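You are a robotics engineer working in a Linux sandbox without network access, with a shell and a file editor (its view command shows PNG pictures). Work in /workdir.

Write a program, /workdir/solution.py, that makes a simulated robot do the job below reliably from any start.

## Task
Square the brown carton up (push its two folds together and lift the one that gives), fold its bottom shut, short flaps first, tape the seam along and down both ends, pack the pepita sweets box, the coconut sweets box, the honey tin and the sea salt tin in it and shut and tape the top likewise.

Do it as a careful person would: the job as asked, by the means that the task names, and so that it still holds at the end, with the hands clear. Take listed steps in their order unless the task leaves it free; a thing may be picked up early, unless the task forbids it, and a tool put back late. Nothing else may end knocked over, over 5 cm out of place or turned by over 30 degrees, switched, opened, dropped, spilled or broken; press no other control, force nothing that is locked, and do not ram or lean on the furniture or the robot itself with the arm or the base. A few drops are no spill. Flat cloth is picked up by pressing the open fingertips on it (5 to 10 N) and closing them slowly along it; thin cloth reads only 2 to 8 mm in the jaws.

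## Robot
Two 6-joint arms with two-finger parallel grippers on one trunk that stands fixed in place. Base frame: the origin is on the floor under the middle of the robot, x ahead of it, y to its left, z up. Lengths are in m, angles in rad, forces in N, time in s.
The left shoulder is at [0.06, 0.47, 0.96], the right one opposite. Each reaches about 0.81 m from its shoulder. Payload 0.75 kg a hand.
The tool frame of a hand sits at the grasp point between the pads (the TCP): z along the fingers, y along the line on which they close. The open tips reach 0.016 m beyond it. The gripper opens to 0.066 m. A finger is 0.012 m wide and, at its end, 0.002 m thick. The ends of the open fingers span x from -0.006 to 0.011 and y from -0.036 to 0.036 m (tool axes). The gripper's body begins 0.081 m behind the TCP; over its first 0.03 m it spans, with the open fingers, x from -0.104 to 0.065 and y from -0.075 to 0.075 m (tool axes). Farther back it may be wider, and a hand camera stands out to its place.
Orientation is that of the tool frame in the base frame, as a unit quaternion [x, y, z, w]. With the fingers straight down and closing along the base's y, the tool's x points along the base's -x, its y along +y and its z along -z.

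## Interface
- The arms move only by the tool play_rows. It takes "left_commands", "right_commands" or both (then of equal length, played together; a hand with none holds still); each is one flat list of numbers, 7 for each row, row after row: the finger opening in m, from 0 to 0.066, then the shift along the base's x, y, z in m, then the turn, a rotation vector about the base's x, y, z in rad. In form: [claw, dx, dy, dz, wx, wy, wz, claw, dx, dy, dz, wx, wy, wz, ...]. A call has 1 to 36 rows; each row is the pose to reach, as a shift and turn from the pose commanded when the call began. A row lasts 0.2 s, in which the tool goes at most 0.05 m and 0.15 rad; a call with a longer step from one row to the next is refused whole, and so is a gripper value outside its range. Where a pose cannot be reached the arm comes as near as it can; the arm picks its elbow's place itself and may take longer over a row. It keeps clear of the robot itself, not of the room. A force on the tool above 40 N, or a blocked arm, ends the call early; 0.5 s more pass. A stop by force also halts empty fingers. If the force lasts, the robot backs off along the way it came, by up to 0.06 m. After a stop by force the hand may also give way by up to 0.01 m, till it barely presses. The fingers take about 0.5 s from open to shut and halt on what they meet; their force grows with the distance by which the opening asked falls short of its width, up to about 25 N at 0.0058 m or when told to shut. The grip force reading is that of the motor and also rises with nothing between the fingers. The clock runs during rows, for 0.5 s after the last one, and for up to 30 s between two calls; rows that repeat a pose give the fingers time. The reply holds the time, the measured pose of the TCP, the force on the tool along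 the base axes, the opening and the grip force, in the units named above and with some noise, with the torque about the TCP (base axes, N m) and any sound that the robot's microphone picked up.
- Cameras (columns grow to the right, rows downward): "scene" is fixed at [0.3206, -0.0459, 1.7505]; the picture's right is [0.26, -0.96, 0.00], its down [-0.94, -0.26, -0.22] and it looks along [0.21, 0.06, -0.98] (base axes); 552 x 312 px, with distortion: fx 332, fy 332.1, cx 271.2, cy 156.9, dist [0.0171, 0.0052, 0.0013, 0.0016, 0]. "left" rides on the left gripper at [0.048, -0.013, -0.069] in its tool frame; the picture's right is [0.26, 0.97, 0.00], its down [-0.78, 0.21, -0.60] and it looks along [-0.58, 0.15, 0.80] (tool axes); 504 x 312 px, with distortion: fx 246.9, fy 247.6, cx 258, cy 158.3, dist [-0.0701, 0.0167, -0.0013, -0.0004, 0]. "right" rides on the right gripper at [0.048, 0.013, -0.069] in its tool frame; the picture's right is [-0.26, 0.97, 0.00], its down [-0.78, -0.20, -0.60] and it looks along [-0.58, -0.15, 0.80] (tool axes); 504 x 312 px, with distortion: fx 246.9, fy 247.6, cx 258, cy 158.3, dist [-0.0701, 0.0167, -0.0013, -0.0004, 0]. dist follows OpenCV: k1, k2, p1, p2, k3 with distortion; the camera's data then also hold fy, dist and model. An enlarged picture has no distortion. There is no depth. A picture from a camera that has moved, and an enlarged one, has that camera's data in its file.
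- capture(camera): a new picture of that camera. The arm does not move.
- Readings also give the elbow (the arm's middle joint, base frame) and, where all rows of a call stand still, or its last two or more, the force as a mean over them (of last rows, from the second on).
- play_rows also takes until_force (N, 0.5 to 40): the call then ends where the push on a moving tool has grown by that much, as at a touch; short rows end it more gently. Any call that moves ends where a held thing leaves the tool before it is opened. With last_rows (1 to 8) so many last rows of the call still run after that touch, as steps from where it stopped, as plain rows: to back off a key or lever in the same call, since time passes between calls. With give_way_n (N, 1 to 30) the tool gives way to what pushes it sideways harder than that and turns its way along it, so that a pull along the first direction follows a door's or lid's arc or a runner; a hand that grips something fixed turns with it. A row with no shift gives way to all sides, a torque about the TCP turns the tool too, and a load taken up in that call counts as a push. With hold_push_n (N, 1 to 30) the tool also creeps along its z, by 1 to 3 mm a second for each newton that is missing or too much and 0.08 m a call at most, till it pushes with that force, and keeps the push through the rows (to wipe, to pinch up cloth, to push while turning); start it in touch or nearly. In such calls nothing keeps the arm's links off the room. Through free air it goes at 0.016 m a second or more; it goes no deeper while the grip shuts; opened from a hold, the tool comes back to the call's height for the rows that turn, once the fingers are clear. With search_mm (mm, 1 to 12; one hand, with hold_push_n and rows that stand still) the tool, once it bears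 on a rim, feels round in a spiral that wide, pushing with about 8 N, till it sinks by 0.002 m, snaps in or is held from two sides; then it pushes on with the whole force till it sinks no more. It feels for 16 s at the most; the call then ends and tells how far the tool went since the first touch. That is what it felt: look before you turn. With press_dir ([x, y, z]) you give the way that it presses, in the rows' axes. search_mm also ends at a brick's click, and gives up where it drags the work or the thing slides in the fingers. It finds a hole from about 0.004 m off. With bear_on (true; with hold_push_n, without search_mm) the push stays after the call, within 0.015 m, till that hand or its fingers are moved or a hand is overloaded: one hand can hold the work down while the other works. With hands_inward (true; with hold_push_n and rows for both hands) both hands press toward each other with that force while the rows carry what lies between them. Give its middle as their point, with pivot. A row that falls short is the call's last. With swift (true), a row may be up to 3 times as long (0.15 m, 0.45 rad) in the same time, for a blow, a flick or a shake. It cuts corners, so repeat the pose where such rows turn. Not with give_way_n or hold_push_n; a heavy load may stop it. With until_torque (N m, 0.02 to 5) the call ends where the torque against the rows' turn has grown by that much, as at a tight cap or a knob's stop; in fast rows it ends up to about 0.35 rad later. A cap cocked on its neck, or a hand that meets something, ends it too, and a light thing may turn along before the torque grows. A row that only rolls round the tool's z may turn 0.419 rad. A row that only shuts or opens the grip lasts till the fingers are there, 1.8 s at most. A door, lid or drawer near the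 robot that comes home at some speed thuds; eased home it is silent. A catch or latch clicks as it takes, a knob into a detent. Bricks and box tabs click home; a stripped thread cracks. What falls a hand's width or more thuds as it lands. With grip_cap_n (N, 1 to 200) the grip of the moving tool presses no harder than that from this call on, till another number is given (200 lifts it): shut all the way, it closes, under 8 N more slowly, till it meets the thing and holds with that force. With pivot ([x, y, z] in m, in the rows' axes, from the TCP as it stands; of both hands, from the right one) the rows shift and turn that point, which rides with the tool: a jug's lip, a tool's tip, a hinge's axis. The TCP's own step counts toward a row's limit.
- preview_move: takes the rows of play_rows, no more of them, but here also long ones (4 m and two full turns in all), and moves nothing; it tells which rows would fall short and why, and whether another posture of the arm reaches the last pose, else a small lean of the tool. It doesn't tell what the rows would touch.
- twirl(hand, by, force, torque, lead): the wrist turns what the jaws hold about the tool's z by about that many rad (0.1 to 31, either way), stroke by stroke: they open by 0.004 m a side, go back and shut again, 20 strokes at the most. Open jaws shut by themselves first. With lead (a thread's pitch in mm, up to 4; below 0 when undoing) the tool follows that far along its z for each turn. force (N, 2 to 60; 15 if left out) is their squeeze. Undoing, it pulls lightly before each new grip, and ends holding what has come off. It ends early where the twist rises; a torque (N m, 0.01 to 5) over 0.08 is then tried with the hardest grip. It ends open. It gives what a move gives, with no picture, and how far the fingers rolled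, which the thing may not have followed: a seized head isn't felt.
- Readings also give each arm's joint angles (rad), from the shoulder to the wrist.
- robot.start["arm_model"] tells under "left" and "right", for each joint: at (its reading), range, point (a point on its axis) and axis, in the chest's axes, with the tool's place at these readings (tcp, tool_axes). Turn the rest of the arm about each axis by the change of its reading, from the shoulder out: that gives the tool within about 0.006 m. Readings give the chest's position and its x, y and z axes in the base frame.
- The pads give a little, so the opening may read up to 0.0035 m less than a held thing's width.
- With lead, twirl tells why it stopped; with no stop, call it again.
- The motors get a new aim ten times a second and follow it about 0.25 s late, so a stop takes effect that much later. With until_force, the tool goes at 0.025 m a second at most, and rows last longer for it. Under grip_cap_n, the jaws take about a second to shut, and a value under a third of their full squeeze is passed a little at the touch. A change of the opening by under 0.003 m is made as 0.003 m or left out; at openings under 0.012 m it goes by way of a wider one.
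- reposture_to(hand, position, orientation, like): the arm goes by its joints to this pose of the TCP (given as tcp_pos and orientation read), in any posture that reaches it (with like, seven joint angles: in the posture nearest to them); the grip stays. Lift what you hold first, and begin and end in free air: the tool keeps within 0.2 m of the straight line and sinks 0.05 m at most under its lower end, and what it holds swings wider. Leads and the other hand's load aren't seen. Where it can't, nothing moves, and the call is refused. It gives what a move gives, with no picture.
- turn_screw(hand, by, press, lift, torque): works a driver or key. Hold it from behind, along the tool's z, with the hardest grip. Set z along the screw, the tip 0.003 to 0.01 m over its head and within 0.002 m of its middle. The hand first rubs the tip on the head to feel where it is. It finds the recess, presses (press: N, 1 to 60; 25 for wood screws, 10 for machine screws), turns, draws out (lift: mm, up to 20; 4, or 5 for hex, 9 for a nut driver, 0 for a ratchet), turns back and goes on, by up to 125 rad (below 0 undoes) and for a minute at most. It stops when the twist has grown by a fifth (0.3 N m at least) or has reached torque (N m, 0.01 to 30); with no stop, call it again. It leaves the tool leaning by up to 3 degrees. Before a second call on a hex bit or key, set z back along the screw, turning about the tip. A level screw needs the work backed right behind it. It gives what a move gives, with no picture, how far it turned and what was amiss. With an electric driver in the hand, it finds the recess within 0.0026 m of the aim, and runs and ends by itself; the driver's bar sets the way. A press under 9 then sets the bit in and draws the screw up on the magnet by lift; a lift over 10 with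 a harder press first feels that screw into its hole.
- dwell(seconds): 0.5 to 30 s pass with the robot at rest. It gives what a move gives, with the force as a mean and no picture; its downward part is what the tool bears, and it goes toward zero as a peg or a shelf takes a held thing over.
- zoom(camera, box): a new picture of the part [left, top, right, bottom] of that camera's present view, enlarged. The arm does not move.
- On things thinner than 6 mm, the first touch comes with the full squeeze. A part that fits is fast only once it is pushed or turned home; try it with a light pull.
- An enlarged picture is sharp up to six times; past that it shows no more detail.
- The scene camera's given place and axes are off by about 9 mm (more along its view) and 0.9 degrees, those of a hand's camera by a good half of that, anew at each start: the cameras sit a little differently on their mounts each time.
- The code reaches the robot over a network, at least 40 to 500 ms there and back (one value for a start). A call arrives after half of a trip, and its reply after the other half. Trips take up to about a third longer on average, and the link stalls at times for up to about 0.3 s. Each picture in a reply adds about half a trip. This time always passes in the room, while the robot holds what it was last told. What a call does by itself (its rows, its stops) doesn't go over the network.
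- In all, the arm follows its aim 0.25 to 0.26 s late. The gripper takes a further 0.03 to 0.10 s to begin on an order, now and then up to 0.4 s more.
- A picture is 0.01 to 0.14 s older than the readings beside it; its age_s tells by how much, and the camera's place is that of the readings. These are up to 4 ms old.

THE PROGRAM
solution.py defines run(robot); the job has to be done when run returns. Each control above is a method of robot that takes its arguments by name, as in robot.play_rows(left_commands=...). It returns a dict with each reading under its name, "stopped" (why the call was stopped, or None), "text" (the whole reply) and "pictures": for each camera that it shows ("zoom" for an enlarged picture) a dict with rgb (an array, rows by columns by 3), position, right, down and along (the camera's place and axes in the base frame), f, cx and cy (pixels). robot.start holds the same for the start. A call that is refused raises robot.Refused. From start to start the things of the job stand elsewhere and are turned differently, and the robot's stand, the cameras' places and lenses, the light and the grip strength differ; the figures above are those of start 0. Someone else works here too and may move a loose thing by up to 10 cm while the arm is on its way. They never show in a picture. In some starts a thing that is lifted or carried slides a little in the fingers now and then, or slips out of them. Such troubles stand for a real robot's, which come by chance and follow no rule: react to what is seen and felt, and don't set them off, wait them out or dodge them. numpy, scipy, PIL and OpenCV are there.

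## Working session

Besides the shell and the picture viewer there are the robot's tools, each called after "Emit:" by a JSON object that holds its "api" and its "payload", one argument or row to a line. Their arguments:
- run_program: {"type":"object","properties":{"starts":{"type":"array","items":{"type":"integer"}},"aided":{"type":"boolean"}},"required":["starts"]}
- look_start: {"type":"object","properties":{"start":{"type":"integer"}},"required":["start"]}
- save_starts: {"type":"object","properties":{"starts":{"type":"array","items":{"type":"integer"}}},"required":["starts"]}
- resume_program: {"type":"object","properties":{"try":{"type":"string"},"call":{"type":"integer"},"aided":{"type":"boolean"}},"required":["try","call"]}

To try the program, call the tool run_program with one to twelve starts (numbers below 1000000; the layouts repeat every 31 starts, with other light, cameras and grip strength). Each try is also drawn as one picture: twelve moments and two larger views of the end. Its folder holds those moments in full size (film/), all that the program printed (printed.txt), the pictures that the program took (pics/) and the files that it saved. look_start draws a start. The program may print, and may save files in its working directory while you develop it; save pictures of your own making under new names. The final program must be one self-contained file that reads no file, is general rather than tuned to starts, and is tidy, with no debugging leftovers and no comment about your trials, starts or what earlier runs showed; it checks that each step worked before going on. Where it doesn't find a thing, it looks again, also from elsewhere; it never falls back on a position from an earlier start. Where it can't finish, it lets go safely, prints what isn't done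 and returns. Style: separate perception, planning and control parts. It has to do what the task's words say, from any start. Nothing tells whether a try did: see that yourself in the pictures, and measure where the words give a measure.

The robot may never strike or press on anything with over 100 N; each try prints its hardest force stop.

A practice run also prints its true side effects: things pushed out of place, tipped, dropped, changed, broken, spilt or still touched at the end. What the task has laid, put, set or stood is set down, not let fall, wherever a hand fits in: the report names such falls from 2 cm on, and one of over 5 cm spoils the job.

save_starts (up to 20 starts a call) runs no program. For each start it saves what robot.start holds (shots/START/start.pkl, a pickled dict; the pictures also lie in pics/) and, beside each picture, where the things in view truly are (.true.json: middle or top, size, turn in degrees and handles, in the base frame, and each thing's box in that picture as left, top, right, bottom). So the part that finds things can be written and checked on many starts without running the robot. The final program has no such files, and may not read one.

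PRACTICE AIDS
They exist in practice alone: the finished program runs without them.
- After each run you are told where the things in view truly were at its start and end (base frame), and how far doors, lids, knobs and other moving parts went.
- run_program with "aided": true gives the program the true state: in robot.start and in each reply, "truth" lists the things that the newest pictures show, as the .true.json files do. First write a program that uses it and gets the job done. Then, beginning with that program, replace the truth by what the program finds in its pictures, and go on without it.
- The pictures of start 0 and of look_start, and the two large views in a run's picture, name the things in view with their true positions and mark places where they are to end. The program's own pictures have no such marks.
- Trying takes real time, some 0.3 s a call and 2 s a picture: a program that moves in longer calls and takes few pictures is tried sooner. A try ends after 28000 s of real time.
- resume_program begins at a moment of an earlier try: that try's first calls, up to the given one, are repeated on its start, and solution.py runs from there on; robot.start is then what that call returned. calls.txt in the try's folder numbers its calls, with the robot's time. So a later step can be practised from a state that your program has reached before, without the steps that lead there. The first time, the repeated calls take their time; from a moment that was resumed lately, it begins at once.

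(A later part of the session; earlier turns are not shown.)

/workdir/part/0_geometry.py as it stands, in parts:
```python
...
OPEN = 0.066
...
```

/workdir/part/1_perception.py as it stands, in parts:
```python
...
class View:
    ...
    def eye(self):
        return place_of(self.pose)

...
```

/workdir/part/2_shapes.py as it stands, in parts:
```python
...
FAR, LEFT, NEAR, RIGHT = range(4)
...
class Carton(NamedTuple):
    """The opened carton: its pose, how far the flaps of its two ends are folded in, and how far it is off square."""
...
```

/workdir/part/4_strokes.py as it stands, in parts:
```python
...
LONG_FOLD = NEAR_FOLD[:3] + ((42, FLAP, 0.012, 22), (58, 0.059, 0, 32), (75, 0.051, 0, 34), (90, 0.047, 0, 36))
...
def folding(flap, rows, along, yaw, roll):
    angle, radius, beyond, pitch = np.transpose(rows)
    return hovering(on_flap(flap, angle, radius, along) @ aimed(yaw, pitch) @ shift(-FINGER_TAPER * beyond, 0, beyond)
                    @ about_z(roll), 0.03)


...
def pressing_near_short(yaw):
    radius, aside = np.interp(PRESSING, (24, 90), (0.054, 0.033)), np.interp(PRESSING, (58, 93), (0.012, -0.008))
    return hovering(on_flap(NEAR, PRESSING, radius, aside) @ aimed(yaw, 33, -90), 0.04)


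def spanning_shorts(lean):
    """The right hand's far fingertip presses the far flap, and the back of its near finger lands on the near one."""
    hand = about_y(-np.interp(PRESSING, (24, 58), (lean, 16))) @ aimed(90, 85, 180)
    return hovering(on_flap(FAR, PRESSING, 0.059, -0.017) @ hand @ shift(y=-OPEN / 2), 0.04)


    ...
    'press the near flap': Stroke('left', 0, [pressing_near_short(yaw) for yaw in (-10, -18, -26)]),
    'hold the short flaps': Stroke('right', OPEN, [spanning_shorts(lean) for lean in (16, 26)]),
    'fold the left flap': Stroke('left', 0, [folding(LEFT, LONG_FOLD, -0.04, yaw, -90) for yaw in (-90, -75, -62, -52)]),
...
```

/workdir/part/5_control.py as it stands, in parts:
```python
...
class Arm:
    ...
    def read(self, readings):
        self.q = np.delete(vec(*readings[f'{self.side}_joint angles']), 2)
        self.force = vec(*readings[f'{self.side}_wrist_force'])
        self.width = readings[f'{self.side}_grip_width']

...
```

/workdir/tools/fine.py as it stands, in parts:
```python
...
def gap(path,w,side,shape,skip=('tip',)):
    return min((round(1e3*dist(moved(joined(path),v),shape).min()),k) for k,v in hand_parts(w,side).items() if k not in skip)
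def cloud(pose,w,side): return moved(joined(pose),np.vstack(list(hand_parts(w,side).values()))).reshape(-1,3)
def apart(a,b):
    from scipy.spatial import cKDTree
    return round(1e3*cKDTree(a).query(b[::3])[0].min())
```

```bash
cd /workdir; cat part/3_planning.py part/4z_plans.py
```

```text
# ======================================================================================================
# Planning: reach, clearance and ways through free air
# ======================================================================================================

class Setback(Exception):
    """Something did not go as planned."""


SIDES = ('left', 'right')
STRAIGHT_WRIST = 0.22      # nearer than this to straight, the wrist cannot follow rows
EASY = 0.8
RESTING = vec(0.1, -0.5, 1.9, 0, 1.4, 0)
ROBOT_STAND = {'platform': ((-0.4, -0.72, 0.79), (0.18, 0.72, 0.833)), 'mast': ((-0.4, -0.2, 0.8), (0.0, 0.2, 2.0))}


class Planner:
    """Knows what stands in the room, as boxes, and finds what the arms can do among it."""

    def __init__(self, arms):
        self.arms = arms
        self.boxes = {}
        self.random = np.random.default_rng(0)
        for name, corners in ROBOT_STAND.items():
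            self.put(name, corners)

    def put(self, name, corners, pose=np.eye(4)):
        low, high = np.min(corners, 0), np.max(corners, 0)
        self.boxes[name] = [(inverse(pose @ at((low + high) / 2)), (high - low) / 2)]

    def put_shape(self, name, shape):
        self.boxes[name] = [(inverse(pose @ at(solid.corners.mean(0))), np.ptp(solid.corners, axis=0) / 2)
                            for solid, pose in shape]

    def forget(self, name):
        self.boxes.pop(name, None)

    def distances(self, points, ignored=()):
        """How far each point is from the nearest thing."""
        nearest = np.full(points.shape[:-1], np.inf)
        for name in self.boxes.keys() - set(ignored):
            for into, half in self.boxes[name]:
                beyond = np.abs(points @ into[:3, :3].T + into[:3, 3]) - half
                nearest = np.minimum(nearest, length(np.maximum(beyond, 0)) + np.minimum(beyond.max(-1), 0))
        return nearest

    def clearance(self, side, q, opening, touching=(), other_arm=False, carried=()):
        """For each posture, the arm's least distance from the room, from itself and from the other arm."""
        arm = self.arms[side]
        centres, radii = arm.kinematics.balls(q, opening, carried or arm.carried)
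        gaps = self.distances(centres, touching) - radii
        gaps[..., radii <= 0.01] += 0.02 * bool(touching)
        foot = place_of(arm.kinematics.mount) - 0.1 * Z
        own = length(centres[..., 9:, None, :] - centres[..., None, :4, :]) - radii[9:, None] - radii[:4]
        least = [gaps.min(-1), own.min((-1, -2)), (length(centres[..., 9:, :] - foot) - radii[9:]).min(-1) - 0.1]
        if other_arm:
            others, other_radii = self.arms[SIDES[side == 'left']].balls()
            least.append((length(centres[..., None, :] - others) - radii[:, None] - other_radii).min((-1, -2)) - 0.01)
        return np.min(least, 0)

    def rated(self, side, path, opening, touching=(), carried=()):
        """The ease of a hand's path, up to 1 and below 0 if it cannot be done, and the posture to begin in."""
        path = np.reshape(path, (-1, 4, 4))
        arm, options = self.arms[side], [(-9.0, -9.0, None)]
        for q in arm.kinematics.postures(filled_in([np.concatenate([path[:1], path])], 0.02, 6)[0]):
            if np.isfinite(q).all():
                slack = min((q - JOINT_LOW).min() - 0.03, (JOINT_HIGH - q).min() - 0.03,
                            2 * (np.abs(q[:, 4]).min() - STRAIGHT_WRIST), 1 - np.abs(np.diff(q, axis=0)).max())
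                ease = min(slack / 0.25, 1)
                if ease > -1:
                    ease = min(ease, self.clearance(side, q, opening, touching, carried=carried).min() / 0.02)
                options.append((ease - 0.02 * np.abs(q[0] - arm.q).max(), ease, q[0]))
        return max(options, key=lambda option: option[0])[1:]

    def route(self, side, goal):
        """Postures that lead through free air from the arm's present one to the goal."""
        arm = self.arms[side]
        ends = np.array([arm.goal_q, goal])
        end_gaps = self.clearance(side, ends, arm.opening, other_arm=True)

        def free(q, margin):
            near_ends = (end_gaps - 0.002 + 0.03 * length(q[:, None] - ends)).min(1)
            return self.clearance(side, q, arm.opening, other_arm=True) > np.minimum(margin, near_ends)

        for count, margin in ((0, 0.025), (150, 0.025), (400, 0.02), (700, 0.01)):
            nodes = ends[0] + self.random.uniform(-0.2, 1.2, (count, 1)).clip(0, 1) * (ends[1] - ends[0])
            nodes += self.random.normal(size=(count, 6)) * self.random.uniform(0.05, 0.7, (count, 1))
            usable = ((nodes > JOINT_LOW + 0.1) & (nodes < JOINT_HIGH - 0.1)).all(1) & (np.abs(nodes[:, 4]) > 0.35)
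            nodes = np.vstack([ends, nodes[usable & free(nodes, margin + 0.01)]])
            costs = length((nodes[:, None] - nodes) * [1, 1, 1, 0.5, 0.5, 0.3]) + 0.05
            checked = set()
            for _ in range(600):
                after = dijkstra(costs, indices=1, return_predecessors=True)[1]
                if after[0] < 0:
                    break
                way = [0]
                while way[-1] != 1:
                    way.append(after[way[-1]])
                for i, j in set(zip(way, way[1:])) - checked:
                    checked.add((i, j))
                    if not free(np.linspace(nodes[i], nodes[j], 2 + int(costs[i, j] / 0.03)), margin).all():
                        costs[i, j] = costs[j, i] = 0
                if costs[way[:-1], way[1:]].all():
                    return nodes[way]
        raise Setback(f'no free way for the {side} arm')

    def viewpoints(self, side, target, near, far, count=20000):
        """Free postures in which the hand's camera has the target in sight, and the camera's places."""
        low, high = vec(-0.6, -0.9, 0.7, -2.2, 0.45, -2.6), vec(1.3, 0.8, 2.5, 2.2, 1.9, 2.6)
        q = self.random.uniform(low, high, (count, 6))
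        hands = self.arms[side].kinematics.hand(q)
        eyes = moved(hands, [(0.046, 0, -0.085)])[:, 0]
        gaze = hands[:, :3, :3] @ unit(vec(-0.36, -0.08 * self.arms[side].kinematics.mirror, 0.93))
        distance = length(target - eyes)
        good = ((unit(target - eyes) * gaze).sum(1) > 0.96) & (distance > near) & (distance < far)
        good[good] = self.clearance(side, q[good], OPEN, other_arm=True) > 0.04
        return q[good], eyes[good]

    def tour(self, side, targets, stops):
        """So many viewpoints for each target, as different as can be in every joint, in a short order."""
        chosen = [self.arms[side].q]
        for q in [self.viewpoints(side, target, 0.3, 0.62, 60000)[0] for target in targets] * stops:
            chosen.append(q[length((q[:, None] - chosen) / q.std(0)).min(1).argmax()])
        ordered = [chosen.pop(0)]
        while chosen:
            ordered.append(chosen.pop(length(np.array(chosen) - ordered[-1]).argmin()))
        return ordered[1:]


def least(eases):
    """The least of the eases, which are not worked out further than to the first that cannot be done."""
    lowest = 1.0
    for ease in eases:
        lowest = min(lowest, ease)
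        if lowest <= 0:
            break
    return lowest


def most(eases):
    """The greatest of the eases, which are not worked out further than to the first easy one."""
    greatest = -9.0
    for ease in eases:
        greatest = max(greatest, ease)
        if greatest > EASY:
            break
    return greatest


def easiest(options, ease, what):
    """The first of the options that is easy, or else the easiest that can be done."""
    best, best_ease = None, 0.0
    for option in options:
        own = ease(option)
        if own > EASY:
            return option
        if own > best_ease * 1.1:
            best, best_ease = option, own
    if not best_ease:
        raise Setback(f'no room or reach to {what}')
    return best


HULL = np.array(list(itertools.product(np.linspace(-0.105, 0.105, 7), np.linspace(-0.075, 0.075, 5),
                                       (-ON_FLAPS, -ON_BOTTOM, 0.03, ON_FLAPS))))


def by_nearness(poses, start):
    """Upright poses, ordered by how little they are shifted and turned from the start."""
    return sorted(poses, key=lambda pose: length(place_of(pose - start)[:2])
                  + 0.002 * abs(wrapped(yaw_of(pose) - yaw_of(start))))


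def grid(xs, ys, z, yaws):
    return [upright(x, y, z, yaw) for x, y, yaw in itertools.product(xs, ys, yaws)]


class Plans:
    """Chooses, among the ways to do a piece of work, one that suits this room."""

    def __init__(self, planner, table_z, table_front):
        self.planner, self.table_z, self.table_front = planner, table_z, table_front

    def ease(self, side, path, opening=0.0, touching=('carton',), carried=()):
        return self.planner.rated(side, path, opening, touching, carried)[0]

    def room(self, poses, overhang=0.0):
        """The ease with which the carton fits on the table in these poses."""
        points = moved(poses, HULL)
        low = points[..., 2] < self.table_z + 0.02
        return min(self.planner.distances(points, ('table', 'carton')).min() / 0.025,
                   (points[low][:, 0].min(initial=9) - self.table_front + overhang + 0.015) / 0.02)

    def stroke_ease(self, stroke, path):
        return self.ease(stroke.side, path, stroke.opening, ('carton', 'tape gun')[:1 + bool(stroke.carried)],
                         stroke.carried)

    def stroke(self, name, pose):
        return easiest(STROKES[name].paths, lambda path: self.stroke_ease(STROKES[name], pose @ path), name)

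    def work_ease(self, pose):
        """The ease of shutting and taping the carton in this pose, and of turning it over if it stands on its flaps."""
        on_flaps = pose[2, 3] - self.table_z > 0.1
        strokes = (STROKES if on_flaps else SEALING).values()
        return least(itertools.chain([self.room(pose, 0 if on_flaps else 0.02)], (
            most(self.stroke_ease(stroke, pose @ path) for path in stroke.paths) for stroke in strokes)))

    def work_pose(self, height):
        poses = grid(np.arange(0.38, 0.58, 0.015), np.arange(-0.22, -0.03, 0.02), self.table_z + height,
                     range(-24, 13, 6))
        return easiest(by_nearness(poses, upright(0.44, -0.1, 0, -4)), self.work_ease, 'work on the carton')

    def stand_up_paths(self, lying, standing, twists=(0,)):
        """The right hand's paths to stand the carton up. A twisted pinch first turns the carton as it lies."""
        for twist in twists:
            edge = place_of(lying.pose @ pinch(lying, NEAR, 0, 0.012, 0, 0))
            poses = standing_up(at(edge) @ about_z(twist) @ at(-edge) @ lying.pose, standing)
            if self.room(poses[1:], 0.05) > 0.2:
                for roll, (lean, along) in itertools.product((0, 180), PINCH_LEANS):
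                    yield poses @ pinch(lying, NEAR, along, 0.022, lean, roll)

    def stand_up(self, lying, standing):
        return easiest(self.stand_up_paths(lying, standing, (0, -8, -15, 8)), lambda path: 1.5 * self.pinch_ease(path),
                       'stand the carton up')

    def pinch_ease(self, path):
        return self.ease('right', joined(backed(path[0], 0.045), path), 0.04)

    def fold_ease(self, side, path):
        return min(self.ease(side, path) / 0.45, 1)

    def dragging_flat(self, flat):
        """The right hand's path to bring the flat carton where both hands get at its folds, or None if they do."""
        def ease(pose):
            corners = moved(pose @ FLAT_CARTON[0][1], FLAT_CARTON[0][0].edges[:, 0])
            return least(itertools.chain(
                [(moved(pose, [(0, -0.17, 0)])[0, 0] - self.table_front - 0.07) / 0.01,
                 1 if pose is flat else self.planner.distances(corners, ('table', 'carton')).min() / 0.02],
                (most(self.fold_ease(side, opening_up(side, hold, pose)) for hold in FOLD_HOLDS) for side in SIDES)))

        steps = np.arange(-0.12, 0.121, 0.02)
        pose = easiest([flat] + by_nearness(np.array(grid(steps, steps, 0, [0])) @ flat, flat), ease, 'open the carton')
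        if pose is not flat:
            return easiest([slid(flat, pose) @ pressing_flat(lean) for lean in (0, 10, 20)],
                           lambda path: self.ease('right', hovering(path), OPEN), 'move the flat carton')
        return None

    def squaring(self, flat, standing):
        """Where to slide the opened carton so that it can be stood up, and each hand's hold in its fold."""
        holds = {side: [(hold, later) for hold in FOLD_HOLDS if self.fold_ease(side, opening_up(side, hold, flat)) > 0.2
                        for later in (hold, (52, 18, hold[2]), (54, 30, hold[2]))] for side in SIDES}

        def eases(bed):
            yield self.room(standing_up(bed @ LYING, standing), 0.04)
            yield 2 * most(map(self.pinch_ease, self.stand_up_paths(Carton(bed @ LYING), standing)))
            for side in SIDES:
                yield most(self.fold_ease(side, squaring(side, hold, flat, bed)) for hold in holds[side])

        beds = grid(np.arange(0.4, 0.57, 0.02), np.arange(-0.24, -0.05, 0.03), self.table_z, (-24, -12, 0, 12))
        bed = easiest([flat] + by_nearness(np.array(beds) @ shift(y=0.1), flat), lambda bed: least(eases(bed)),
                      'square the carton up')
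        return bed, {side: easiest(holds[side], lambda hold: self.fold_ease(side, squaring(side, hold, flat, bed)),
                                   'hold the folds') for side in SIDES}

    def shifting(self, carton, end):
        """The right hand's path as it slides the standing carton by one of its flaps."""
        return easiest([slid(carton.pose, end) @ pinch(carton, flap, 0, 0.04 - 0.0006 * abs(lean), lean, roll)
                        for lean in (0, 18, -18, 30, -30) for flap in (RIGHT, NEAR) for roll in (0, 180)],
                       self.pinch_ease, 'shift the carton')

    def gun_room(self, poses):
        points = moved(poses, np.vstack([moved(pose, solid.corners) for solid, pose in TAPE_GUN]))
        return min(self.planner.distances(points, ('table', 'tape gun')).min() / 0.03,
                   (poses[..., 0, 3].min() - self.table_front - 0.03) / 0.02)

    def gun_aside(self, gun):
        """A place for the tape gun that leaves more room for the work."""
        return easiest([spun(gun, dx, dy, 0) for dy in (-0.11, -0.08, -0.05) for dx in (0, -0.04, 0.04)], lambda spot: min(
            self.gun_room(spot), self.ease('right', slid(gun, spot) @ ON_HANDLE, 0.05, ['tape gun'])), 'move the tape gun')

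    def hoisting_spot(self, gun, carton_pose):
        """Where to slide the tape gun so that it can be hoisted and carried through the whole stroke."""
        def eases(spot):
            there, back = carrying_gun(spot, carton_pose)
            yield self.gun_room(slid(gun, spot, 4)[1:])
            yield self.ease('right', joined(slid(gun, spot), hoisting(spot)) @ ON_HANDLE, 0.03, ['tape gun'])
            yield 2 * self.ease('right', there, 0.03, ['tape gun'], CARRIED_GUN)
            yield 2 * self.ease('right', back, 0.03, ['tape gun'], CARRIED_GUN)
            yield 4 * self.ease('right', joined(hoisting(spot) @ ON_HANDLE, there, carton_pose @ taping(*TAPE_STROKE), back),
                                0.03, ['tape gun', 'carton'])

        spots = grid(np.arange(0.34, 0.59, 0.04), np.arange(-0.68, -0.35, 0.04), gun[2, 3], (-30, -15, 0, 15))
        return easiest([gun] + by_nearness(spots, gun), lambda spot: least(eases(spot)), 'take up the tape gun')

    def turning(self, start):
        """Where the carton is set down once it is turned over, and each hand's path in two parts."""
        def paths(name, end):
            side = STROKES[name].side
            return [(start @ path, turning_over(side, path, start, end, sense))
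                    for path in STROKES[name].paths for sense in (1, -1)[:1 + (side == 'right')]]

        def ease(name, parts):
            return self.stroke_ease(STROKES[name], joined(*parts))

        names, steps = ('bear the carton', 'turn the carton'), np.arange(-0.06, 0.061, 0.02)
        below = raised(start, ON_BOTTOM - ON_FLAPS)
        end = easiest(by_nearness(np.array(grid(steps, steps, 0, [0])) @ below, below), lambda end: least(itertools.chain(
            [self.room(end, 0.01)], (1.5 * most(ease(name, parts) for parts in paths(name, end)) for name in names))),
            'turn the carton over')
        return end, {STROKES[name].side: easiest(paths(name, end), lambda parts: ease(name, parts), name) for name in names}
```

```bash
cd /workdir; cat part/5_control.py part/6_lookout.py; cat tools/dev.py exp/h1.py tools/mk
```

```text
# ======================================================================================================
# Control
# ======================================================================================================

class Arm:
    """One arm's readings and what it was last told. Its orders allow for the joints' give and friction."""

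    def __init__(self, side, readings):
        self.side = side
        self.nominal = self.kinematics = Kinematics(side)
        self.read(readings)
        self.opening = min(self.width, OPEN)
        self.carried, self.load = [], []
        self.lose_track()

    def read(self, readings):
        self.q = np.delete(vec(*readings[f'{self.side}_joint angles']), 2)
        self.force = vec(*readings[f'{self.side}_wrist_force'])
        self.width = readings[f'{self.side}_grip_width']

    def lose_track(self):
        """Take the measured pose for the commanded one, which is not known at the start or after a stop."""
        self.goal_q, self.order = self.q, self.tool_pose(self.q)
        self.push, self.strain, self.trim, self.heading = np.zeros(3), np.zeros(6), np.zeros(6), np.zeros(6)
        self.on_track = False

    @property
    def pose(self):
        return self.kinematics.hand(self.q)

    @property
    def goal(self):
        return self.kinematics.hand(self.goal_q)

    def balls(self):
        return self.kinematics.balls(self.q, self.width, self.carried)

    def tool_pose(self, q):
        return self.nominal.hand(q) @ inverse(FINGERTIPS)

    def postures_along(self, path):
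        both = self.kinematics.postures(path)
        q = both[np.abs(both[:, 0] - self.goal_q).sum(1).argmin()]
        if not ((q[1:] > JOINT_LOW) & (q[1:] < JOINT_HIGH) & (np.abs(np.diff(q, axis=0)) < 1)).all():
            raise Setback(f'the {self.side} hand cannot reach')
        return q[1:]

    def orders(self, postures, pushes):
        """The tool poses to command so that the arm goes through the postures, pushing with these forces."""
        links = self.kinematics.links(postures)
        weight = sum(self.kinematics.torques(links, link, point, -9.81 * mass * Z)
                     for link, mass, point in [*LINK_MASSES, *self.load])
        strains = self.kinematics.torques(links, 6, (0, 0, 0), pushes) * JOINT_GIVE
        told = []
        for q, sag, strain in zip(postures, weight * JOINT_GIVE, strains):
            self.heading = np.clip(self.heading + (q + strain - self.goal_q - self.strain) / 0.003, -1, 1)
            self.trim = self.trim * math.exp(-np.abs(q - self.goal_q).max() / 0.3)
            self.goal_q, self.strain = q, strain
            told.append(q + strain - sag + self.heading * JOINT_DRAG + self.trim)
        self.push = pushes[-1]
        return self.tool_pose(np.array(told))


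class Rig:
    """Moves the arms and takes the pictures."""

    def __init__(self, robot):
        self.robot = robot
        self.arms = {side: Arm(side, robot.start) for side in SIDES}
        self.calibration = Calibration()
        self.sounds = ''

    def adopt(self, calibration):
        self.calibration = calibration
        for side, arm in self.arms.items():
            arm.kinematics = calibration.arm(side)

    def call(self, control, sides, **arguments):
        try:
            reply = getattr(self.robot, control)(**arguments)
        except self.robot.Refused as refusal:
            trouble = f'refused: {refusal}'
        else:
            for arm in self.arms.values():
                arm.read(reply)
            self.sounds += str(reply.get('heard', ''))
            trouble = reply['stopped'] or next((key for key in reply if 'out of reach' in key), None)
        if trouble:
            for side in sides:
                self.arms[side].lose_track()
            raise Setback(trouble)

    def play(self, orders, **options):
        """Command these tool poses, in rows no longer than the robot takes."""
        paths = filled_in([np.concatenate([[self.arms[side].order], poses]) for side, poses in orders.items()],
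                          0.049, 8.4)
        for first in range(1, len(paths[0]), 36):
            commands = {}
            for side, path in zip(orders, paths):
                arm, poses = self.arms[side], path[first:first + 36]
                rows = np.c_[np.full(len(poses), arm.opening), place_of(poses - arm.order),
                             turn_of(poses @ inverse(arm.order))]
                commands[f'{side}_commands'], arm.order = rows.ravel().tolist(), poses[-1]
            self.call('play_rows', orders, **commands, **options)

    def follow(self, paths, speed=0.1, pushes=None, openings=None, **options):
        """Lead one hand, or both in step, through poses. A push builds up along the way and stays till the next move."""
        ways = [np.concatenate([[self.arms[side].goal], np.reshape(path, (-1, 4, 4))]) for side, path in paths.items()]
        postures = {side: self.arms[side].postures_along(path)
                    for side, path in zip(paths, filled_in(ways, 0.2 * speed, min(7.0, 2 + 50 * speed)))}
        orders = {}
        for side, q in postures.items():
            arm = self.arms[side]
            arm.opening = (openings or {}).get(side, arm.opening)
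            orders[side] = arm.orders(q, np.linspace(arm.push, (pushes or {}).get(side, 0 * Z), len(q) + 1)[1:])
        self.play(orders, **options)

    def move(self, side, path, speed=0.1, push=0 * Z):
        self.follow({side: path}, speed, {side: push})

    def grip(self, side, opening, force=200):
        arm = self.arms[side]
        self.follow({side: [arm.goal] * 3}, pushes={side: arm.push}, openings={side: opening}, grip_cap_n=force)

    def settle(self, *sides, tolerance=0.0012):
        """Trim the orders till the hands stand at their goals or meet firm resistance."""
        for _ in range(3):
            arms = [arm for arm in map(self.arms.get, sides)
                    if length(place_of(arm.goal - arm.pose)) > tolerance and length(arm.force) < 10]
            for arm in arms:
                arm.trim = arm.trim + 0.8 * np.clip(arm.goal_q - arm.q, -0.03, 0.03)
                arm.heading = np.clip(arm.heading + (arm.goal_q - arm.q) / 0.004, -1, 1)
            if arms:
                self.follow({arm.side: arm.goal for arm in arms}, pushes={arm.side: arm.push for arm in arms})

    def swing(self, side, q):
        """Go to a posture by the joints, which also makes the commanded pose known."""
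        arm = self.arms[side]
        arm.order, arm.on_track = arm.orders(q[None], np.zeros((1, 3)))[0], True
        self.call('reposture_to', [side], hand=side, position=place_of(arm.order).tolist(),
                  orientation=Rotation.from_matrix(arm.order[:3, :3]).as_quat().tolist(),
                  like=np.insert(q, 2, 0).tolist())

    def travel(self, side, route):
        """Go along a route of postures: in rows where the wrist is bent, by the joints where it is straight."""
        arm, way = self.arms[side], []
        for start, end in zip(route, route[1:]):
            hands = arm.kinematics.hand(np.linspace(start, end, 11))
            rows = max(length(np.diff(place_of(hands), axis=0)).max() / 0.0045, np.abs(end - start).max() / 0.25,
                       length(turn_of(hands[1:] @ inverse(hands[:-1]))).max() / 0.0135)
            way.extend(np.linspace(start, end, 2 + int(rows * (1.5 if arm.carried else 1)))[1:])
        bends = np.abs(np.r_[route[0][4], np.array(way)[:, 4]])
        straight = np.minimum(bends[1:], bends[:-1]) < STRAIGHT_WRIST - 0.01
        for by_joints, stretch in itertools.groupby(zip(straight, way), lambda pair: pair[0]):
            q = np.array([posture for _, posture in stretch])
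            if by_joints:
                self.swing(side, q[-1])
            else:
                self.play({side: arm.orders(q, np.zeros((len(q), 3)))})
        if not arm.on_track:
            self.swing(side, route[-1])

    def wait(self, seconds):
        self.call('dwell', [], seconds=seconds)

    def view(self, camera, box=None):
        """A new picture, enlarged from the box if one is given."""
        if box is None:
            picture = self.robot.capture(camera=camera)['pictures'][camera]
        else:
            picture = self.robot.zoom(camera=camera, box=[int(round(edge)) for edge in box])['pictures']['zoom']
        view = View(picture, camera, self.arms[camera].q if camera in SIDES else None)
        view.pose = self.calibration.camera_poses([view])[0]
        view.balls = tuple(map(np.concatenate, zip(*(arm.kinematics.balls(arm.q, arm.width)
                                                     for arm in self.arms.values()))))
        return view


class Lookout:
    """Takes pictures with the fixed camera and with the free hands, and keeps track of where things are."""

    def __init__(self, rig, planner):
        self.rig, self.planner = rig, planner
        self.overview = View(rig.robot.start['pictures']['scene'], 'scene')
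        self.table_z = self.table_front = None
        self.poses, self.shapes = {}, {}

    def go(self, side, q):
        self.rig.travel(side, self.planner.route(side, q))

    def note(self, name, shape, pose):
        self.poses[name], self.shapes[name] = pose, placed(shape, pose)
        self.planner.put_shape(name, self.shapes[name])

    def forget(self, name):
        self.shapes.pop(name, None)
        self.planner.forget(name)

    def hand_view(self, side, q):
        self.go(side, q)
        self.rig.follow({side: self.rig.arms[side].goal}, openings={side: OPEN})
        return self.rig.view(side)

    def scene_view(self, target, radius):
        pixels = self.overview.pixels(target + radius * np.vstack([np.eye(3), -np.eye(3)]) @ self.overview.pose[:3, :3].T)
        half = self.overview.size / 2 * np.clip((np.ptp(pixels, axis=0) / self.overview.size).max(), 1 / 6, 1)
        middle = np.clip(pixels.mean(0), half, self.overview.size - half)
        return self.rig.view('scene', np.r_[middle - half, middle + half])

    def views_of(self, target, radius, hands, elsewhere=False, steepness=0.5):
        """Pictures of a place from these hands, which keep out of the fixed camera's way, and from that."""
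        views = []
        for side in hands:
            arm = self.rig.arms[side]
            q, eyes = self.planner.viewpoints(side, target, 0.16 + radius, 0.34 + radius)
            if len(q):
                centres, radii = arm.kinematics.balls(q, OPEN)
                aside = (length(np.cross(centres - target, unit(self.overview.eye - target))) - radii).min(1)
                way = np.abs(q - arm.q).max(1)
                cost = (np.abs(way - 1.2 * elsewhere) + 30 * np.maximum(radius - aside, 0)
                        + 20 * np.maximum(steepness - unit(eyes - target)[:, 2], 0))
                views.append(self.hand_view(side, q[cost.argmin()]))
        return views + [self.scene_view(target, radius)]

    def screened(self, views, *looked_for):
        for view in views:
            view.screens = [part for name, shape in self.shapes.items() if name not in looked_for for part in shape]
            view.screens.append(PLATFORM)
        return views

    def survey(self):
        """Calibrate the arms and cameras, then find the table and all that is on it."""
        self.planner.put('table', [(0.18, -1, 0), (1.4, 1, 0.85)])
        self.planner.put('leaflet', [(0.58, -1, 0), (1.4, 1, 1.04)])
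        for side in SIDES:
            self.go(side, RESTING)
        size = self.overview.size
        views = [self.rig.view('scene', np.r_[size * corner, size * corner + size / 2])
                 for corner in itertools.product((0, 0.5), repeat=2)]
        views.append(self.scene_view(vec(0.75, -0.2, 0.85), 0.2))
        for stops in (6, 4, 4):
            for side, target in zip(SIDES, (vec(0.55, 0.05, 0.75), vec(0.55, -0.35, 0.75))):
                tour = self.planner.tour(side, [target, vec(0.68, -0.2, 0.8)], stops)
                views += [self.hand_view(side, q) for q in tour]
                self.go(side, RESTING)
            calibration, marks, doubt = calibrated(views)
            if doubt < 0.002:
                break
        else:
            raise Setback('the pictures do not fit together')
        self.rig.adopt(calibration)
        for view, pose in zip(views, calibration.camera_poses(views)):
            view.balls = moved(pose @ inverse(view.pose), view.balls[0]), view.balls[1]
            view.pose = pose
        self.take_stock(self.screened(views), marks)

    def take_stock(self, views, marks):
        front, right, left = table_extent(views, NOMINAL_TABLE_Z)
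        middle = vec(front + 0.2, (left + right) / 2, NOMINAL_TABLE_Z)
        pose, _ = located(FLAT_CARTON, views, middle + 0.17 * Y, 0.18, range(-45, 46, 6), 0.015, 0.01)
        self.note('carton', FLAT_CARTON, pose)
        self.table_z = middle[2] = pose[2, 3]
        self.table_front, right, left = table_extent(views, self.table_z)
        self.planner.put('table', [(self.table_front, right, 0), (1.4, left, self.table_z)])
        self.planner.put('leaflet', *leaflet_extent(marks, middle))
        pose, _ = located(TAPE_GUN, views, middle + [0, -0.3, GUN_HALF_THICK], 0.25, range(-50, 51, 10), 0.012)
        self.note('tape gun', TAPE_GUN, pose)
        for name, solid in GOODS.items():
            pose, _ = located([(solid, np.eye(4))], views, middle + [0, 0.33, BOARD_HEIGHT], 0.27, yaws_of(name))
            self.note(name, [(solid, np.eye(4))], pose)
        among = np.mean([place_of(self.poses[name]) for name in GOODS], 0) - BOARD_HEIGHT * Z
        self.note('board', BOARD, located(BOARD, self.screened(views), among, 0.05, range(0, 180, 6))[0])

    def find(self, name, shape, hands, yaws, radius, height_doubt=1e-4):
        """Look for an upright thing around its last known place, and again from elsewhere if need be."""
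        last, views = self.poses[name], []
        middle = np.mean([moved(pose, solid.corners).mean(0) for solid, pose in placed(shape, last)], 0)
        for look in range(3):
            views = self.screened(views[:-1] + self.views_of(middle, radius + 0.04 * look, hands, look > 0), name)
            pose, match = located(shape, views, place_of(last), 0.12 + 0.08 * look, yaws, height_doubt=height_doubt)
            if match > 0.45:
                self.note(name, shape, pose)
                return pose
        raise Setback(f'the {name} is not to be seen')

    def confirm(self, name, hands):
        """Make sure, from where the hands are, that a thing has not been moved since it was found."""
        corners = np.vstack([moved(pose, solid.corners) for solid, pose in self.shapes[name]])
        views = [self.rig.view(side) for side in hands]
        views.append(self.scene_view(corners.mean(0), 0.03 + np.ptp(corners, axis=0).max() / 2))
        offset, _, support = fitted(lambda values: placed(self.shapes[name], shift(*values)), (0, 0), (0.015, 0.015),
                                    self.screened(views, name))
        if length(offset) > 0.007 or support[:, 0].sum() < 0.25 * (support[:, 1].sum() - 10):
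            print('confirm', name, offset * 1e3, support.sum(0))
            raise Setback(f'the {name} has been moved')

    def find_carton(self, expected, hands=SIDES, radius=0.12):
        """Look for the opened carton, which is expected to be as given but may stand elsewhere."""
        views = []
        for look in range(3):
            views = views[:-1] + self.views_of(place_of(expected.pose), 0.17 + 0.03 * look, hands, look > 0)
            carton, match = measured_carton(expected, self.screened(views, 'carton'), radius, self.table_front)
            if match > 0.3:
                self.note('carton', carton.shape, carton.pose)
                return carton
        raise Setback('the carton is not as it should be')




# ---------------------------------------------------------------- development only
import base64, io, pickle, sys, time, traceback, zlib
np.set_printoptions(precision=3, suppress=True, linewidth=200)
DEV = dict(n=0, log=[], truth={}, marks={}, t=0)


class _P(pickle.Pickler):
    def persistent_id(self, o):
        if isinstance(o, Spy): return 'robot'
        if isinstance(o, type) and globals().get(o.__name__) is o and o.__module__ == Rig.__module__: return o.__name__
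        if isinstance(o, np.ndarray) and o.size > 100000: return 'none'


class _U(pickle.Unpickler):
    def persistent_load(self, k): return DEV['robot'] if k == 'robot' else None if k == 'none' else globals()[k]


def freeze(o):
    b = io.BytesIO(); _P(b).dump(o); return zlib.compress(b.getvalue())


def thaw(b): return _U(io.BytesIO(zlib.decompress(b))).load()


def where():
    return '>'.join('%s:%d' % (f.name, f.lineno) if f.lineno > JOB_LINE else f.name for f in traceback.extract_stack() if f.filename == Rig.play.__code__.co_filename and f.lineno < DEV_LINE and f.name not in ('run', 'call', 'play', 'follow', '<listcomp>'))


class Spy:
    def __init__(s, robot):
        s.r, s.start, s.Refused = robot, robot.start, robot.Refused
        s.note('start', {}, robot.start)

    def note(s, name, kw, r):
        for t in r.get('truth', []): DEV['truth'][t['name'].replace('brown carton ', '')] = t
        e = {k: v for k, v in r.items() if k not in ('pictures', 'text', 'arm_model')}
        DEV['t'] = r.get('t', DEV['t'])
        e.update(n=DEV['n'], name=name, where=where())
        if 'job' in DEV: e['arms'] = {k: (a.goal, a.pose, a.push, a.opening) for k, a in DEV['job'].rig.arms.items() if 'left_tcp_pos' not in r or a.read(r) is None}
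        DEV['log'].append(e)

    def __getattr__(s, name):
        def f(**kw):
            DEV['n'] += 1
            try: r = getattr(s.r, name)(**kw)
            except s.Refused as e:
                print(DEV['n'], 'REFUSED', name, str(e)[:200], where()); raise
            s.note(name, kw, r)
            return r
        return f


def mark(tag):
    DEV['marks'][DEV['n']] = freeze((DEV['job'], DEV['truth'])); DEV['log'][-1].setdefault('tags', []).append(tag)


def angles(T):
    return ' '.join(''.join(w[0] for w in n.replace('brown carton ', '').replace('back', 'K').split()).upper() + '=%d' % round(t['now']) for n, t in sorted(T.items()) if 'now' in t and abs(t['now']) > 1 and 'back wall' not in n and 'right wall' not in n)


def state(tag=''):
    T = {t['name']: t for t in DEV['log'][-1].get('truth', [])}; j = DEV['job']
    print(DEV['n'], tag, angles(T), *[(a.force.round(0).astype(int), (place_of(a.pose - a.goal) * 1e3).round().astype(int))[k] for a in (j.left, j.right) for k in (0, 1)])


def compare(tag=''):
    j = DEV['job']; T = DEV['truth']; c = j.carton; t = T.get('brown carton')
    out = '%d t%d %s' % (DEV['n'], DEV['t'], tag)
    if c is not None and t: out += ' carton %s yaw %.1f sk %.0f fl %s | true %s %.1f %s' % (place_of(c.pose), yaw_of(c.pose), c.skew, np.round(c.upper).astype(int), vec(*t['centre']), t['yaw'], angles(T))
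    else: out += ' ' + ' '.join('%s %s' % (n[:3], np.r_[1e3 * (place_of(p @ shift(y=-.1 * (n == 'carton'))) - T[m]['centre'])[:2], wrapped(yaw_of(p) - T[m]['yaw'], 90) * ('tin' not in n)].round().astype(int)) for n, p in j.lookout.poses.items() for m in [{'carton': 'brown carton', 'tape gun': 'red tape gun'}.get(n, n)] if m in T) + ' table %.3f %.3f' % (j.lookout.table_z, j.lookout.table_front)
    print(out)


_view = Rig.view
def _logged_view(self, *a):
    v = _view(self, *a); DEV['log'][-1]['view'] = v; return v
Rig.view = _logged_view
_init = Setback.__init__
def _told(self, *a):
    _init(self, *a); print(DEV['n'], 'SETBACK', str(self)[:160], where())
Setback.__init__ = _told


def run(robot):
    RESUME = min(globals()['RESUME'], key=lambda r: abs(r[2] - robot.start['t']), default=None)
    DEV['n'] = RESUME[0] if RESUME else 0
    robot = DEV['robot'] = Spy(robot)
    if RESUME and RESUME[1]:
        job, DEV['truth'] = thaw(base64.b64decode(RESUME[1]))
    else:
        if 'scene' not in robot.start['pictures']:
            robot.start = {**robot.start, 'pictures': robot.capture(camera='scene')['pictures']}
        job = Job(robot)
    DEV['job'] = job
    try:
        main(job) if 'main' in globals() else job.run()
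    except Exception:
        print(''.join(traceback.format_exc().splitlines(True)[-7:]) * (sys.exc_info()[0] is not Setback))
    finally:
        mark('end')
        for e in DEV['log']:
            if 'view' in e: e['view']._colours = {}
        open('log.bin', 'wb').write(freeze((DEV['log'], DEV['marks'])))
        print('calls', DEV['n'], 't', DEV['t'])

def main(job):
    for step in (job.shut_flaps, job.tape_seam, job.turn_over):
        step(); mark(step.__name__); compare(step.__name__)
#!/usr/bin/env python3
"""mk final | mk [exp.py] [run[/start]:call]  -> solution.py"""
import sys, base64, py_compile
exec(open('/workdir/tools/lib.py').read()); os.chdir('/workdir')
src = ''.join(open(f).read() for f in sorted(glob.glob('part/*.py')))
if 'final' not in sys.argv:
    res = []
    for a in sys.argv[1:]:
        if ':' in a:
            r, n = a.split(':'); r = tuple(map(int, r.split('/')))
            log, marks = load(*r); res.append((int(n), base64.b64encode(marks[int(n)]), max(e.get('t', 0) for e in log if e['n'] <= int(n))))
    src += 'RESUME = %r\nJOB_LINE, DEV_LINE = %d, %d\n' % (res, src[:src.index('class Job')].count('\n'), src.count('\n'))
    src += ''.join(open(f).read() for f in ['tools/dev.py'] + [a for a in sys.argv[1:] if a.endswith('.py')])
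open('solution.py', 'w').write(src); py_compile.compile('solution.py', doraise=True)
```

```bash
cd /workdir; cat tools/fine.py; cat tools/world.py; cat tools/lib.py; cat tools/trace.py; cat tools/dry
```

```text
exec(open('/workdir/tools/world.py').read())
import functools
def _box(x,y,b,s=4):
    g=[np.linspace(lo,hi,int((hi-lo)/s)+2) for lo,hi in (x,y,b)]; P=np.stack(np.meshgrid(*g,indexing='ij'),-1); m=np.ones(P.shape[:3],bool); m[1:-1,1:-1,1:-1]=0; return P[m]
@functools.lru_cache(None)
def hand_parts(w,side):
    w*=1e3; m=13 if side=='right' else -13
    f=lambda bs:np.array([(x-2*min(b/68,1),s*(w/2+y),b) for s in(-1,1) for b in bs for y in (.087*b,min(1+.445*b,26)) for x in np.linspace(-1,1,3+b//6)*min(5+.34*b,28)])
    poly=np.array([(-37,124),(-106,108),(-118,136),(-72,158),(-37,151),(-37,124)])
    D=dict(tip=f(range(0,15,3)),finger=f(range(15,88,3)),rail=_box((-40,6),(-75,75),(87,115)),stick=np.vstack([_box((34,60),(m-15,m+15),(74,98)),_box((44,58),(m-15,m+15),(64,74)),_box((6,34),(m-6,m+6),(88,100))]),
        block=np.array([(p[0],y,p[1]) for a,b in zip(poly,poly[1:]) for p in np.linspace(a,b,18) for y in np.linspace(-24,24,9)]),body=_box((-35,20),(-25,25),(115,216),5))
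    return {k:v*[1e-3,1e-3,-1e-3] for k,v in D.items()}
def dist(P,shape):
    out=np.full(P.shape[:-1],9.)
    for s,p in shape:
        L=moved(inverse(p@at(s.corners.mean(0))),P.reshape(-1,3)).reshape(P.shape); b=np.abs(L)-np.ptp(s.corners,axis=0)/2
        out=np.minimum(out,length(np.maximum(b,0))+np.minimum(b.max(-1),0))
    return out
def gap(path,w,side,shape,skip=('tip',)):
    return min((round(1e3*dist(moved(joined(path),v),shape).min()),k) for k,v in hand_parts(w,side).items() if k not in skip)
def cloud(pose,w,side): return moved(joined(pose),np.vstack(list(hand_parts(w,side).values()))).reshape(-1,3)
def apart(a,b):
    from scipy.spatial import cKDTree
    return round(1e3*cKDTree(a).query(b[::3])[0].min())
exec(open('/workdir/tools/lib.py').read())
def layout(st):
    """true-ish layout of a saved start"""
    f='/workdir/shots/%d/layout.pkl'%st
    if os.path.exists(f): return pickle.load(open(f,'rb'))
    S=pickle.load(open('/workdir/shots/%d/start.pkl'%st,'rb')); T={}
    for c in ('left','right','scene'):
        T.update({t['name']:t for t in json.load(open('/workdir/shots/%d/pics/000_%s.true.json'%(st,c)))['things']})
    v=View(S['pictures']['scene'],'scene'); v.balls=tuple(map(np.concatenate,zip(*[Arm(s,S).balls() for s in SIDES]))); v.screens=[PLATFORM]
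    P={n:upright(*T[n]['centre'][:2],.738,T[n]['yaw']) for n in GOODS}
    t=T.get('brown carton')
    P['carton']=upright(*t['centre'][:2],.73,t['yaw']+90)@shift(y=.1) if t else located(FLAT_CARTON,[v],vec(.56,-.06,.73),.08,range(-30,31,5))[0]
    c=place_of(P['carton']@shift(y=-.1)); t=T.get('red tape gun')
    P['tape gun']=upright(*t['centre'],t['yaw']) if t else located(TAPE_GUN,[v],c+[.04,-.38,.029],.08,range(-8,13,4))[0]
    P['board']=upright(*np.mean([place_of(P[n]) for n in GOODS],0)[:2],.73,T['honey tin']['yaw'])
    front={2:.33,19:.235,18:.21,4:.21,5:.33,13:.27}.get(st) or table_extent([v],.73)[0]
    pickle.dump((P,front),open(f,'wb')); return P,front
def furnish(lookout,st):
    P,front=layout(st); pl=lookout.planner; y=(P['carton']@shift(y=-.1))[1,3]
    lookout.table_z,lookout.table_front=.73,front
    pl.put('table',[(front,y-.65,0),(1.4,y+.55,.73)]); pl.put('leaflet',[(-.005,y-.25,0),(.2,y+.25,.33)],shift(front+.41,0,.73)@about_y(29))
    for n,p in P.items(): lookout.note(n,{'carton':FLAT_CARTON,'tape gun':TAPE_GUN,'board':BOARD}.get(n) or [(GOODS[n],np.eye(4))],p)
def world(st):
    class R: start=pickle.load(open('/workdir/shots/%d/start.pkl'%st,'rb'))
    rig=Rig(R); lo=Lookout(rig,Planner(rig.arms)); furnish(lo,st); return lo
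def why(pl,s,path,opening=.02,touching=('carton',),carried=()):
    """digit = ease; r reach, s singular, 4/6 -> f/t, c collision, e elbow"""
    e=pl.rated(s,path,opening,touching,carried)[0]
    if e>0: return str(min(9,int(e*10)))
    path=joined(path); out=[]
    for q in pl.arms[s].kinematics.postures(filled_in([joined(path[0],path)],.02,6)[0]):
        if not np.isfinite(q).all() or q[:,2].min()<.38: return '.'
        sl=np.r_[np.minimum(q-JOINT_LOW,JOINT_HIGH-q).min(0)-.03-(abs(np.diff(q,axis=0)).max(0)>3),abs(q[:,4]).min()-STRAIGHT_WRIST,pl.clearance(s,q,opening,touching,carried=carried).min()]
        out.append((sl.min(),'wSefbtsc'[sl.argmin()]))
    return max(out)[1]
import glob, json, pickle, os, sys, time
for _f in sorted(glob.glob('/workdir/part/*.py')):
    exec(compile(open(_f).read(), _f, 'exec'))
np.set_printoptions(precision=4, suppress=True, linewidth=200)
def rundir(n, st=None): return glob.glob('/workdir/runs/%03d_%s' % (n, '*' if st is None else 'start%d' % st))[0]
def save(path, ims, cols=3):
    h, w = max(i.shape[0] for i in ims), max(i.shape[1] for i in ims)
    ims = [np.pad(i, [(0, h - i.shape[0]), (0, w - i.shape[1]), (0, 0)]) for i in ims]
    ims += [ims[0] * 0] * (-len(ims) % cols)
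    cv2.imwrite(path, np.vstack([np.hstack(ims[i:i + cols]) for i in range(0, len(ims), cols)])[:, :, ::-1])
def overlay(view, shape, im=None, k=1):
    im = cv2.resize(view.rgb, None, fx=k, fy=k, interpolation=cv2.INTER_CUBIC) if im is None else im
    used, _, ev = edge_evidence(shape, view, 0.006)
    P = np.vstack([moved(p, s.edges[:, 0]) for s, p in shape])[used]
    for (u, v), e in zip((view.pixels(P) + 0.5) * k - 0.5, ev[:, 25:36].max(1, initial=0)):
        cv2.circle(im, (int(u * 16), int(v * 16)), 12, (0, 255, 255) if e > 0.25 else (255, 0, 255), -1, cv2.LINE_AA, 4)
    return im
import io, zlib
class _U(pickle.Unpickler):
    def persistent_load(self, k): return globals().get(k)
def thaw(b): return _U(io.BytesIO(zlib.decompress(b))).load()
def load(n, st=None): return thaw(open(rundir(n, st) + '/log.bin', 'rb').read())
def views(n, st=None, lo=0, hi=9999):
    """{call: View}"""
    out = {}; es = [e for e in load(n, st)[0] if 'view' in e]
    fs = sorted(glob.glob(rundir(n, st) + '/pics/*.png'), key=lambda f: int(os.path.basename(f).split('_')[0]))[-len(es):]
    for e, f in zip(es, fs):
        if lo <= e['n'] <= hi:
            v = out[e['n']] = e['view']; v.rgb = cv2.imread(f)[:, :, ::-1].copy(); v.smooth = cv2.GaussianBlur(v.rgb.astype(np.float32) / 255, (0, 0), 0.7); v.entry = e
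    return out
def job_at(n, st, call=None):
    marks = load(n, st)[1]; return thaw(marks[call or max(marks)])[0]
#!/usr/bin/env python3
"""trace RUN[/START] LO HI : per call: carton shift since LO (mm, deg), flap angles, force + position error of the hands that moved"""
exec(open('/workdir/tools/lib.py').read())
log = load(*map(int, sys.argv[1].split('/')))[0]; lo, hi = map(int, sys.argv[2:4]); first = None; last = {}
for e in log:
    if not lo <= e['n'] <= hi or 'view' in e: continue
    T = {t['name'].replace('brown carton ', ''): t for t in e.get('truth', [])}; c = T.get('brown carton'); out = '%d' % e['n']
    if c:
        p = vec(*c['centre']) + .072 * about_z(c['yaw'])[:3, 1]; now = np.r_[p * 1e3, c['yaw']]; first = now if first is None else first
        out += ' %s' % np.r_[(now - first)[:3], wrapped(now[3] - first[3])].round().astype(int)
    out += ' ' + ' '.join(''.join(w[0] for w in n.replace('back', 'K').split()).upper()[:2] + '%d' % round(t['now']) for n, t in sorted(T.items()) if 'now' in t and abs(t['now']) > 2.5 and ('flap' in n or n == 'left wall'))
    for s, (g, p, push, o) in e.get('arms', {}).items():
        if s in last and np.allclose(last[s][0], g) and np.allclose(last[s][1], push) and length(place_of(p - last[s][2])) < .002: continue
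        last[s] = g, push, p; out += ' %s f%s e%s' % (s[0].upper(), np.round(e[s + '_wrist_force']).astype(int), (place_of(p - g) * 1e3).round().astype(int))
    print(' '.join((out + ' ' + str(e.get('heard', ''))).replace('[ ', '[').split()))
#!/usr/bin/env python3
"""dry START... -- run solution.py on a kinematic mock; perception returns what is expected"""
import sys, os, signal, glob, json, pickle
signal.alarm(560)
G = dict(__name__='sol', glob=glob, json=json, os=os); exec(compile(open('/workdir/solution.py').read(), 'solution.py', 'exec'), G)
exec(open('/workdir/tools/world.py').read().split('\n', 1)[1], G); exec(open('/workdir/tools/mock.py').read(), G)
os.makedirs('/tmp/dry', exist_ok=True); os.chdir('/tmp/dry')
for st in sys.argv[1:]:
    print('--', st, end=' '); G['DEV'].update(log=[], marks={}); G['DEV'].pop('job', 0); G['run'](G['Mock'](int(st)))
```

```bash
cd /workdir; sed -i 's/@ aimed(90, 85, 180)/@ aimed(90, 69, 180)/; s/on_flap(FAR, PRESSING, 0.059, -0.017)/on_flap(FAR, PRESSING, 0.059, -0.004)/; s/(24, 58), (lean, 16)))/(24, 58), (lean, 15)))/; s/for lean in (16, 26)\])/for lean in (15, 26)])/' part/4_strokes.py
cat > /tmp/a.py <<'E'
exec(open('/workdir/tools/fine.py').read())
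R=spanning_shorts(15)
for yaw in (-10,-18,-26):
    L=pressing_near_short(yaw)
    print(yaw,[apart(cloud(l,0,'left'),cloud(r,OPEN,'right')) for l,r in zip(L,R)])
for yaw in (-90,-75,-62,-52):
    L=folding(LEFT, LONG_FOLD, -0.04, yaw, -90)
    print(yaw,[apart(cloud(l,0,'left'),cloud(R[-1],OPEN,'right')) for l in L])
for a in (0,20,30,40,50,60,70,80,90):
    sh=Carton(np.eye(4),(93,a,93,0)).shape
    print(a,gap(R[-1],OPEN,'right',sh[1:2],()),gap(R[-1],OPEN,'right',sh[3:4]))
E
python3 /tmp/a.py; tools/mk; tools/dry 2 3 18 2>&1 | grep -v '^[0-9]* \(t[0-9]\|[a-z3]\)' | cut -c1-200
```

```text
-10 [64, 64, 44, 31, 28, 25]
-18 [66, 66, 46, 34, 28, 26]
-26 [67, 67, 45, 32, 27, 27]
-90 [48, 36, 33, 16, 11, 20, 24, 24]
-75 [50, 39, 36, 17, 10, 14, 21, 22]
-62 [53, 42, 39, 16, 8, 10, 12, 12]
-52 [53, 43, 41, 15, 5, 7, 6, 5]
0 (43, 'stick') (-2, 'rail')
20 (19, 'stick') (-2, 'rail')
30 (10, 'stick') (-2, 'rail')
40 (10, 'stick') (-2, 'rail')
50 (15, 'stick') (-2, 'rail')
60 (12, 'finger') (-2, 'rail')
70 (6, 'finger') (-2, 'rail')
80 (3, 'tip') (-2, 'rail')
90 (1, 'tip') (-2, 'rail')
-- 2 look_around make_room seat [-0.0, 0.0] square_up stand_up creased creased shut_flaps before tape onto rip snap [-1. -0. -2.] [0. 0. 0.]; up rip snap [-1. -0. -2.] [0. 0. 0.]; round rip snap [-1. 
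-- 3 look_around make_room seat [0.0, -0.0] square_up stand_up creased creased shut_flaps before tape onto rip snap [0. 0. 0.] [0. 0. 0.]; up rip snap [0. 0. 0.] [0. 0. 0.]; round rip snap [0. 0. 0.] 
-- 18 look_around make_room seat [0.0, 0.0] square_up stand_up creased creased shut_flaps before tape onto rip snap [-0. -0. -0.] [0. 0. 0.]; up rip snap [-0. -0. -0.] [0. 0. 0.]; round rip snap [-0. 
```

```bash
cd /workdir; grep -n "aimed(90, 69" part/4_strokes.py; tools/mk exp/h1.py 50/2:161 50/3:162 50/18:161 && echo ok
```

```text
124:    hand = about_y(-np.interp(PRESSING, (24, 58), (lean, 15))) @ aimed(90, 69, 180)
ok
```

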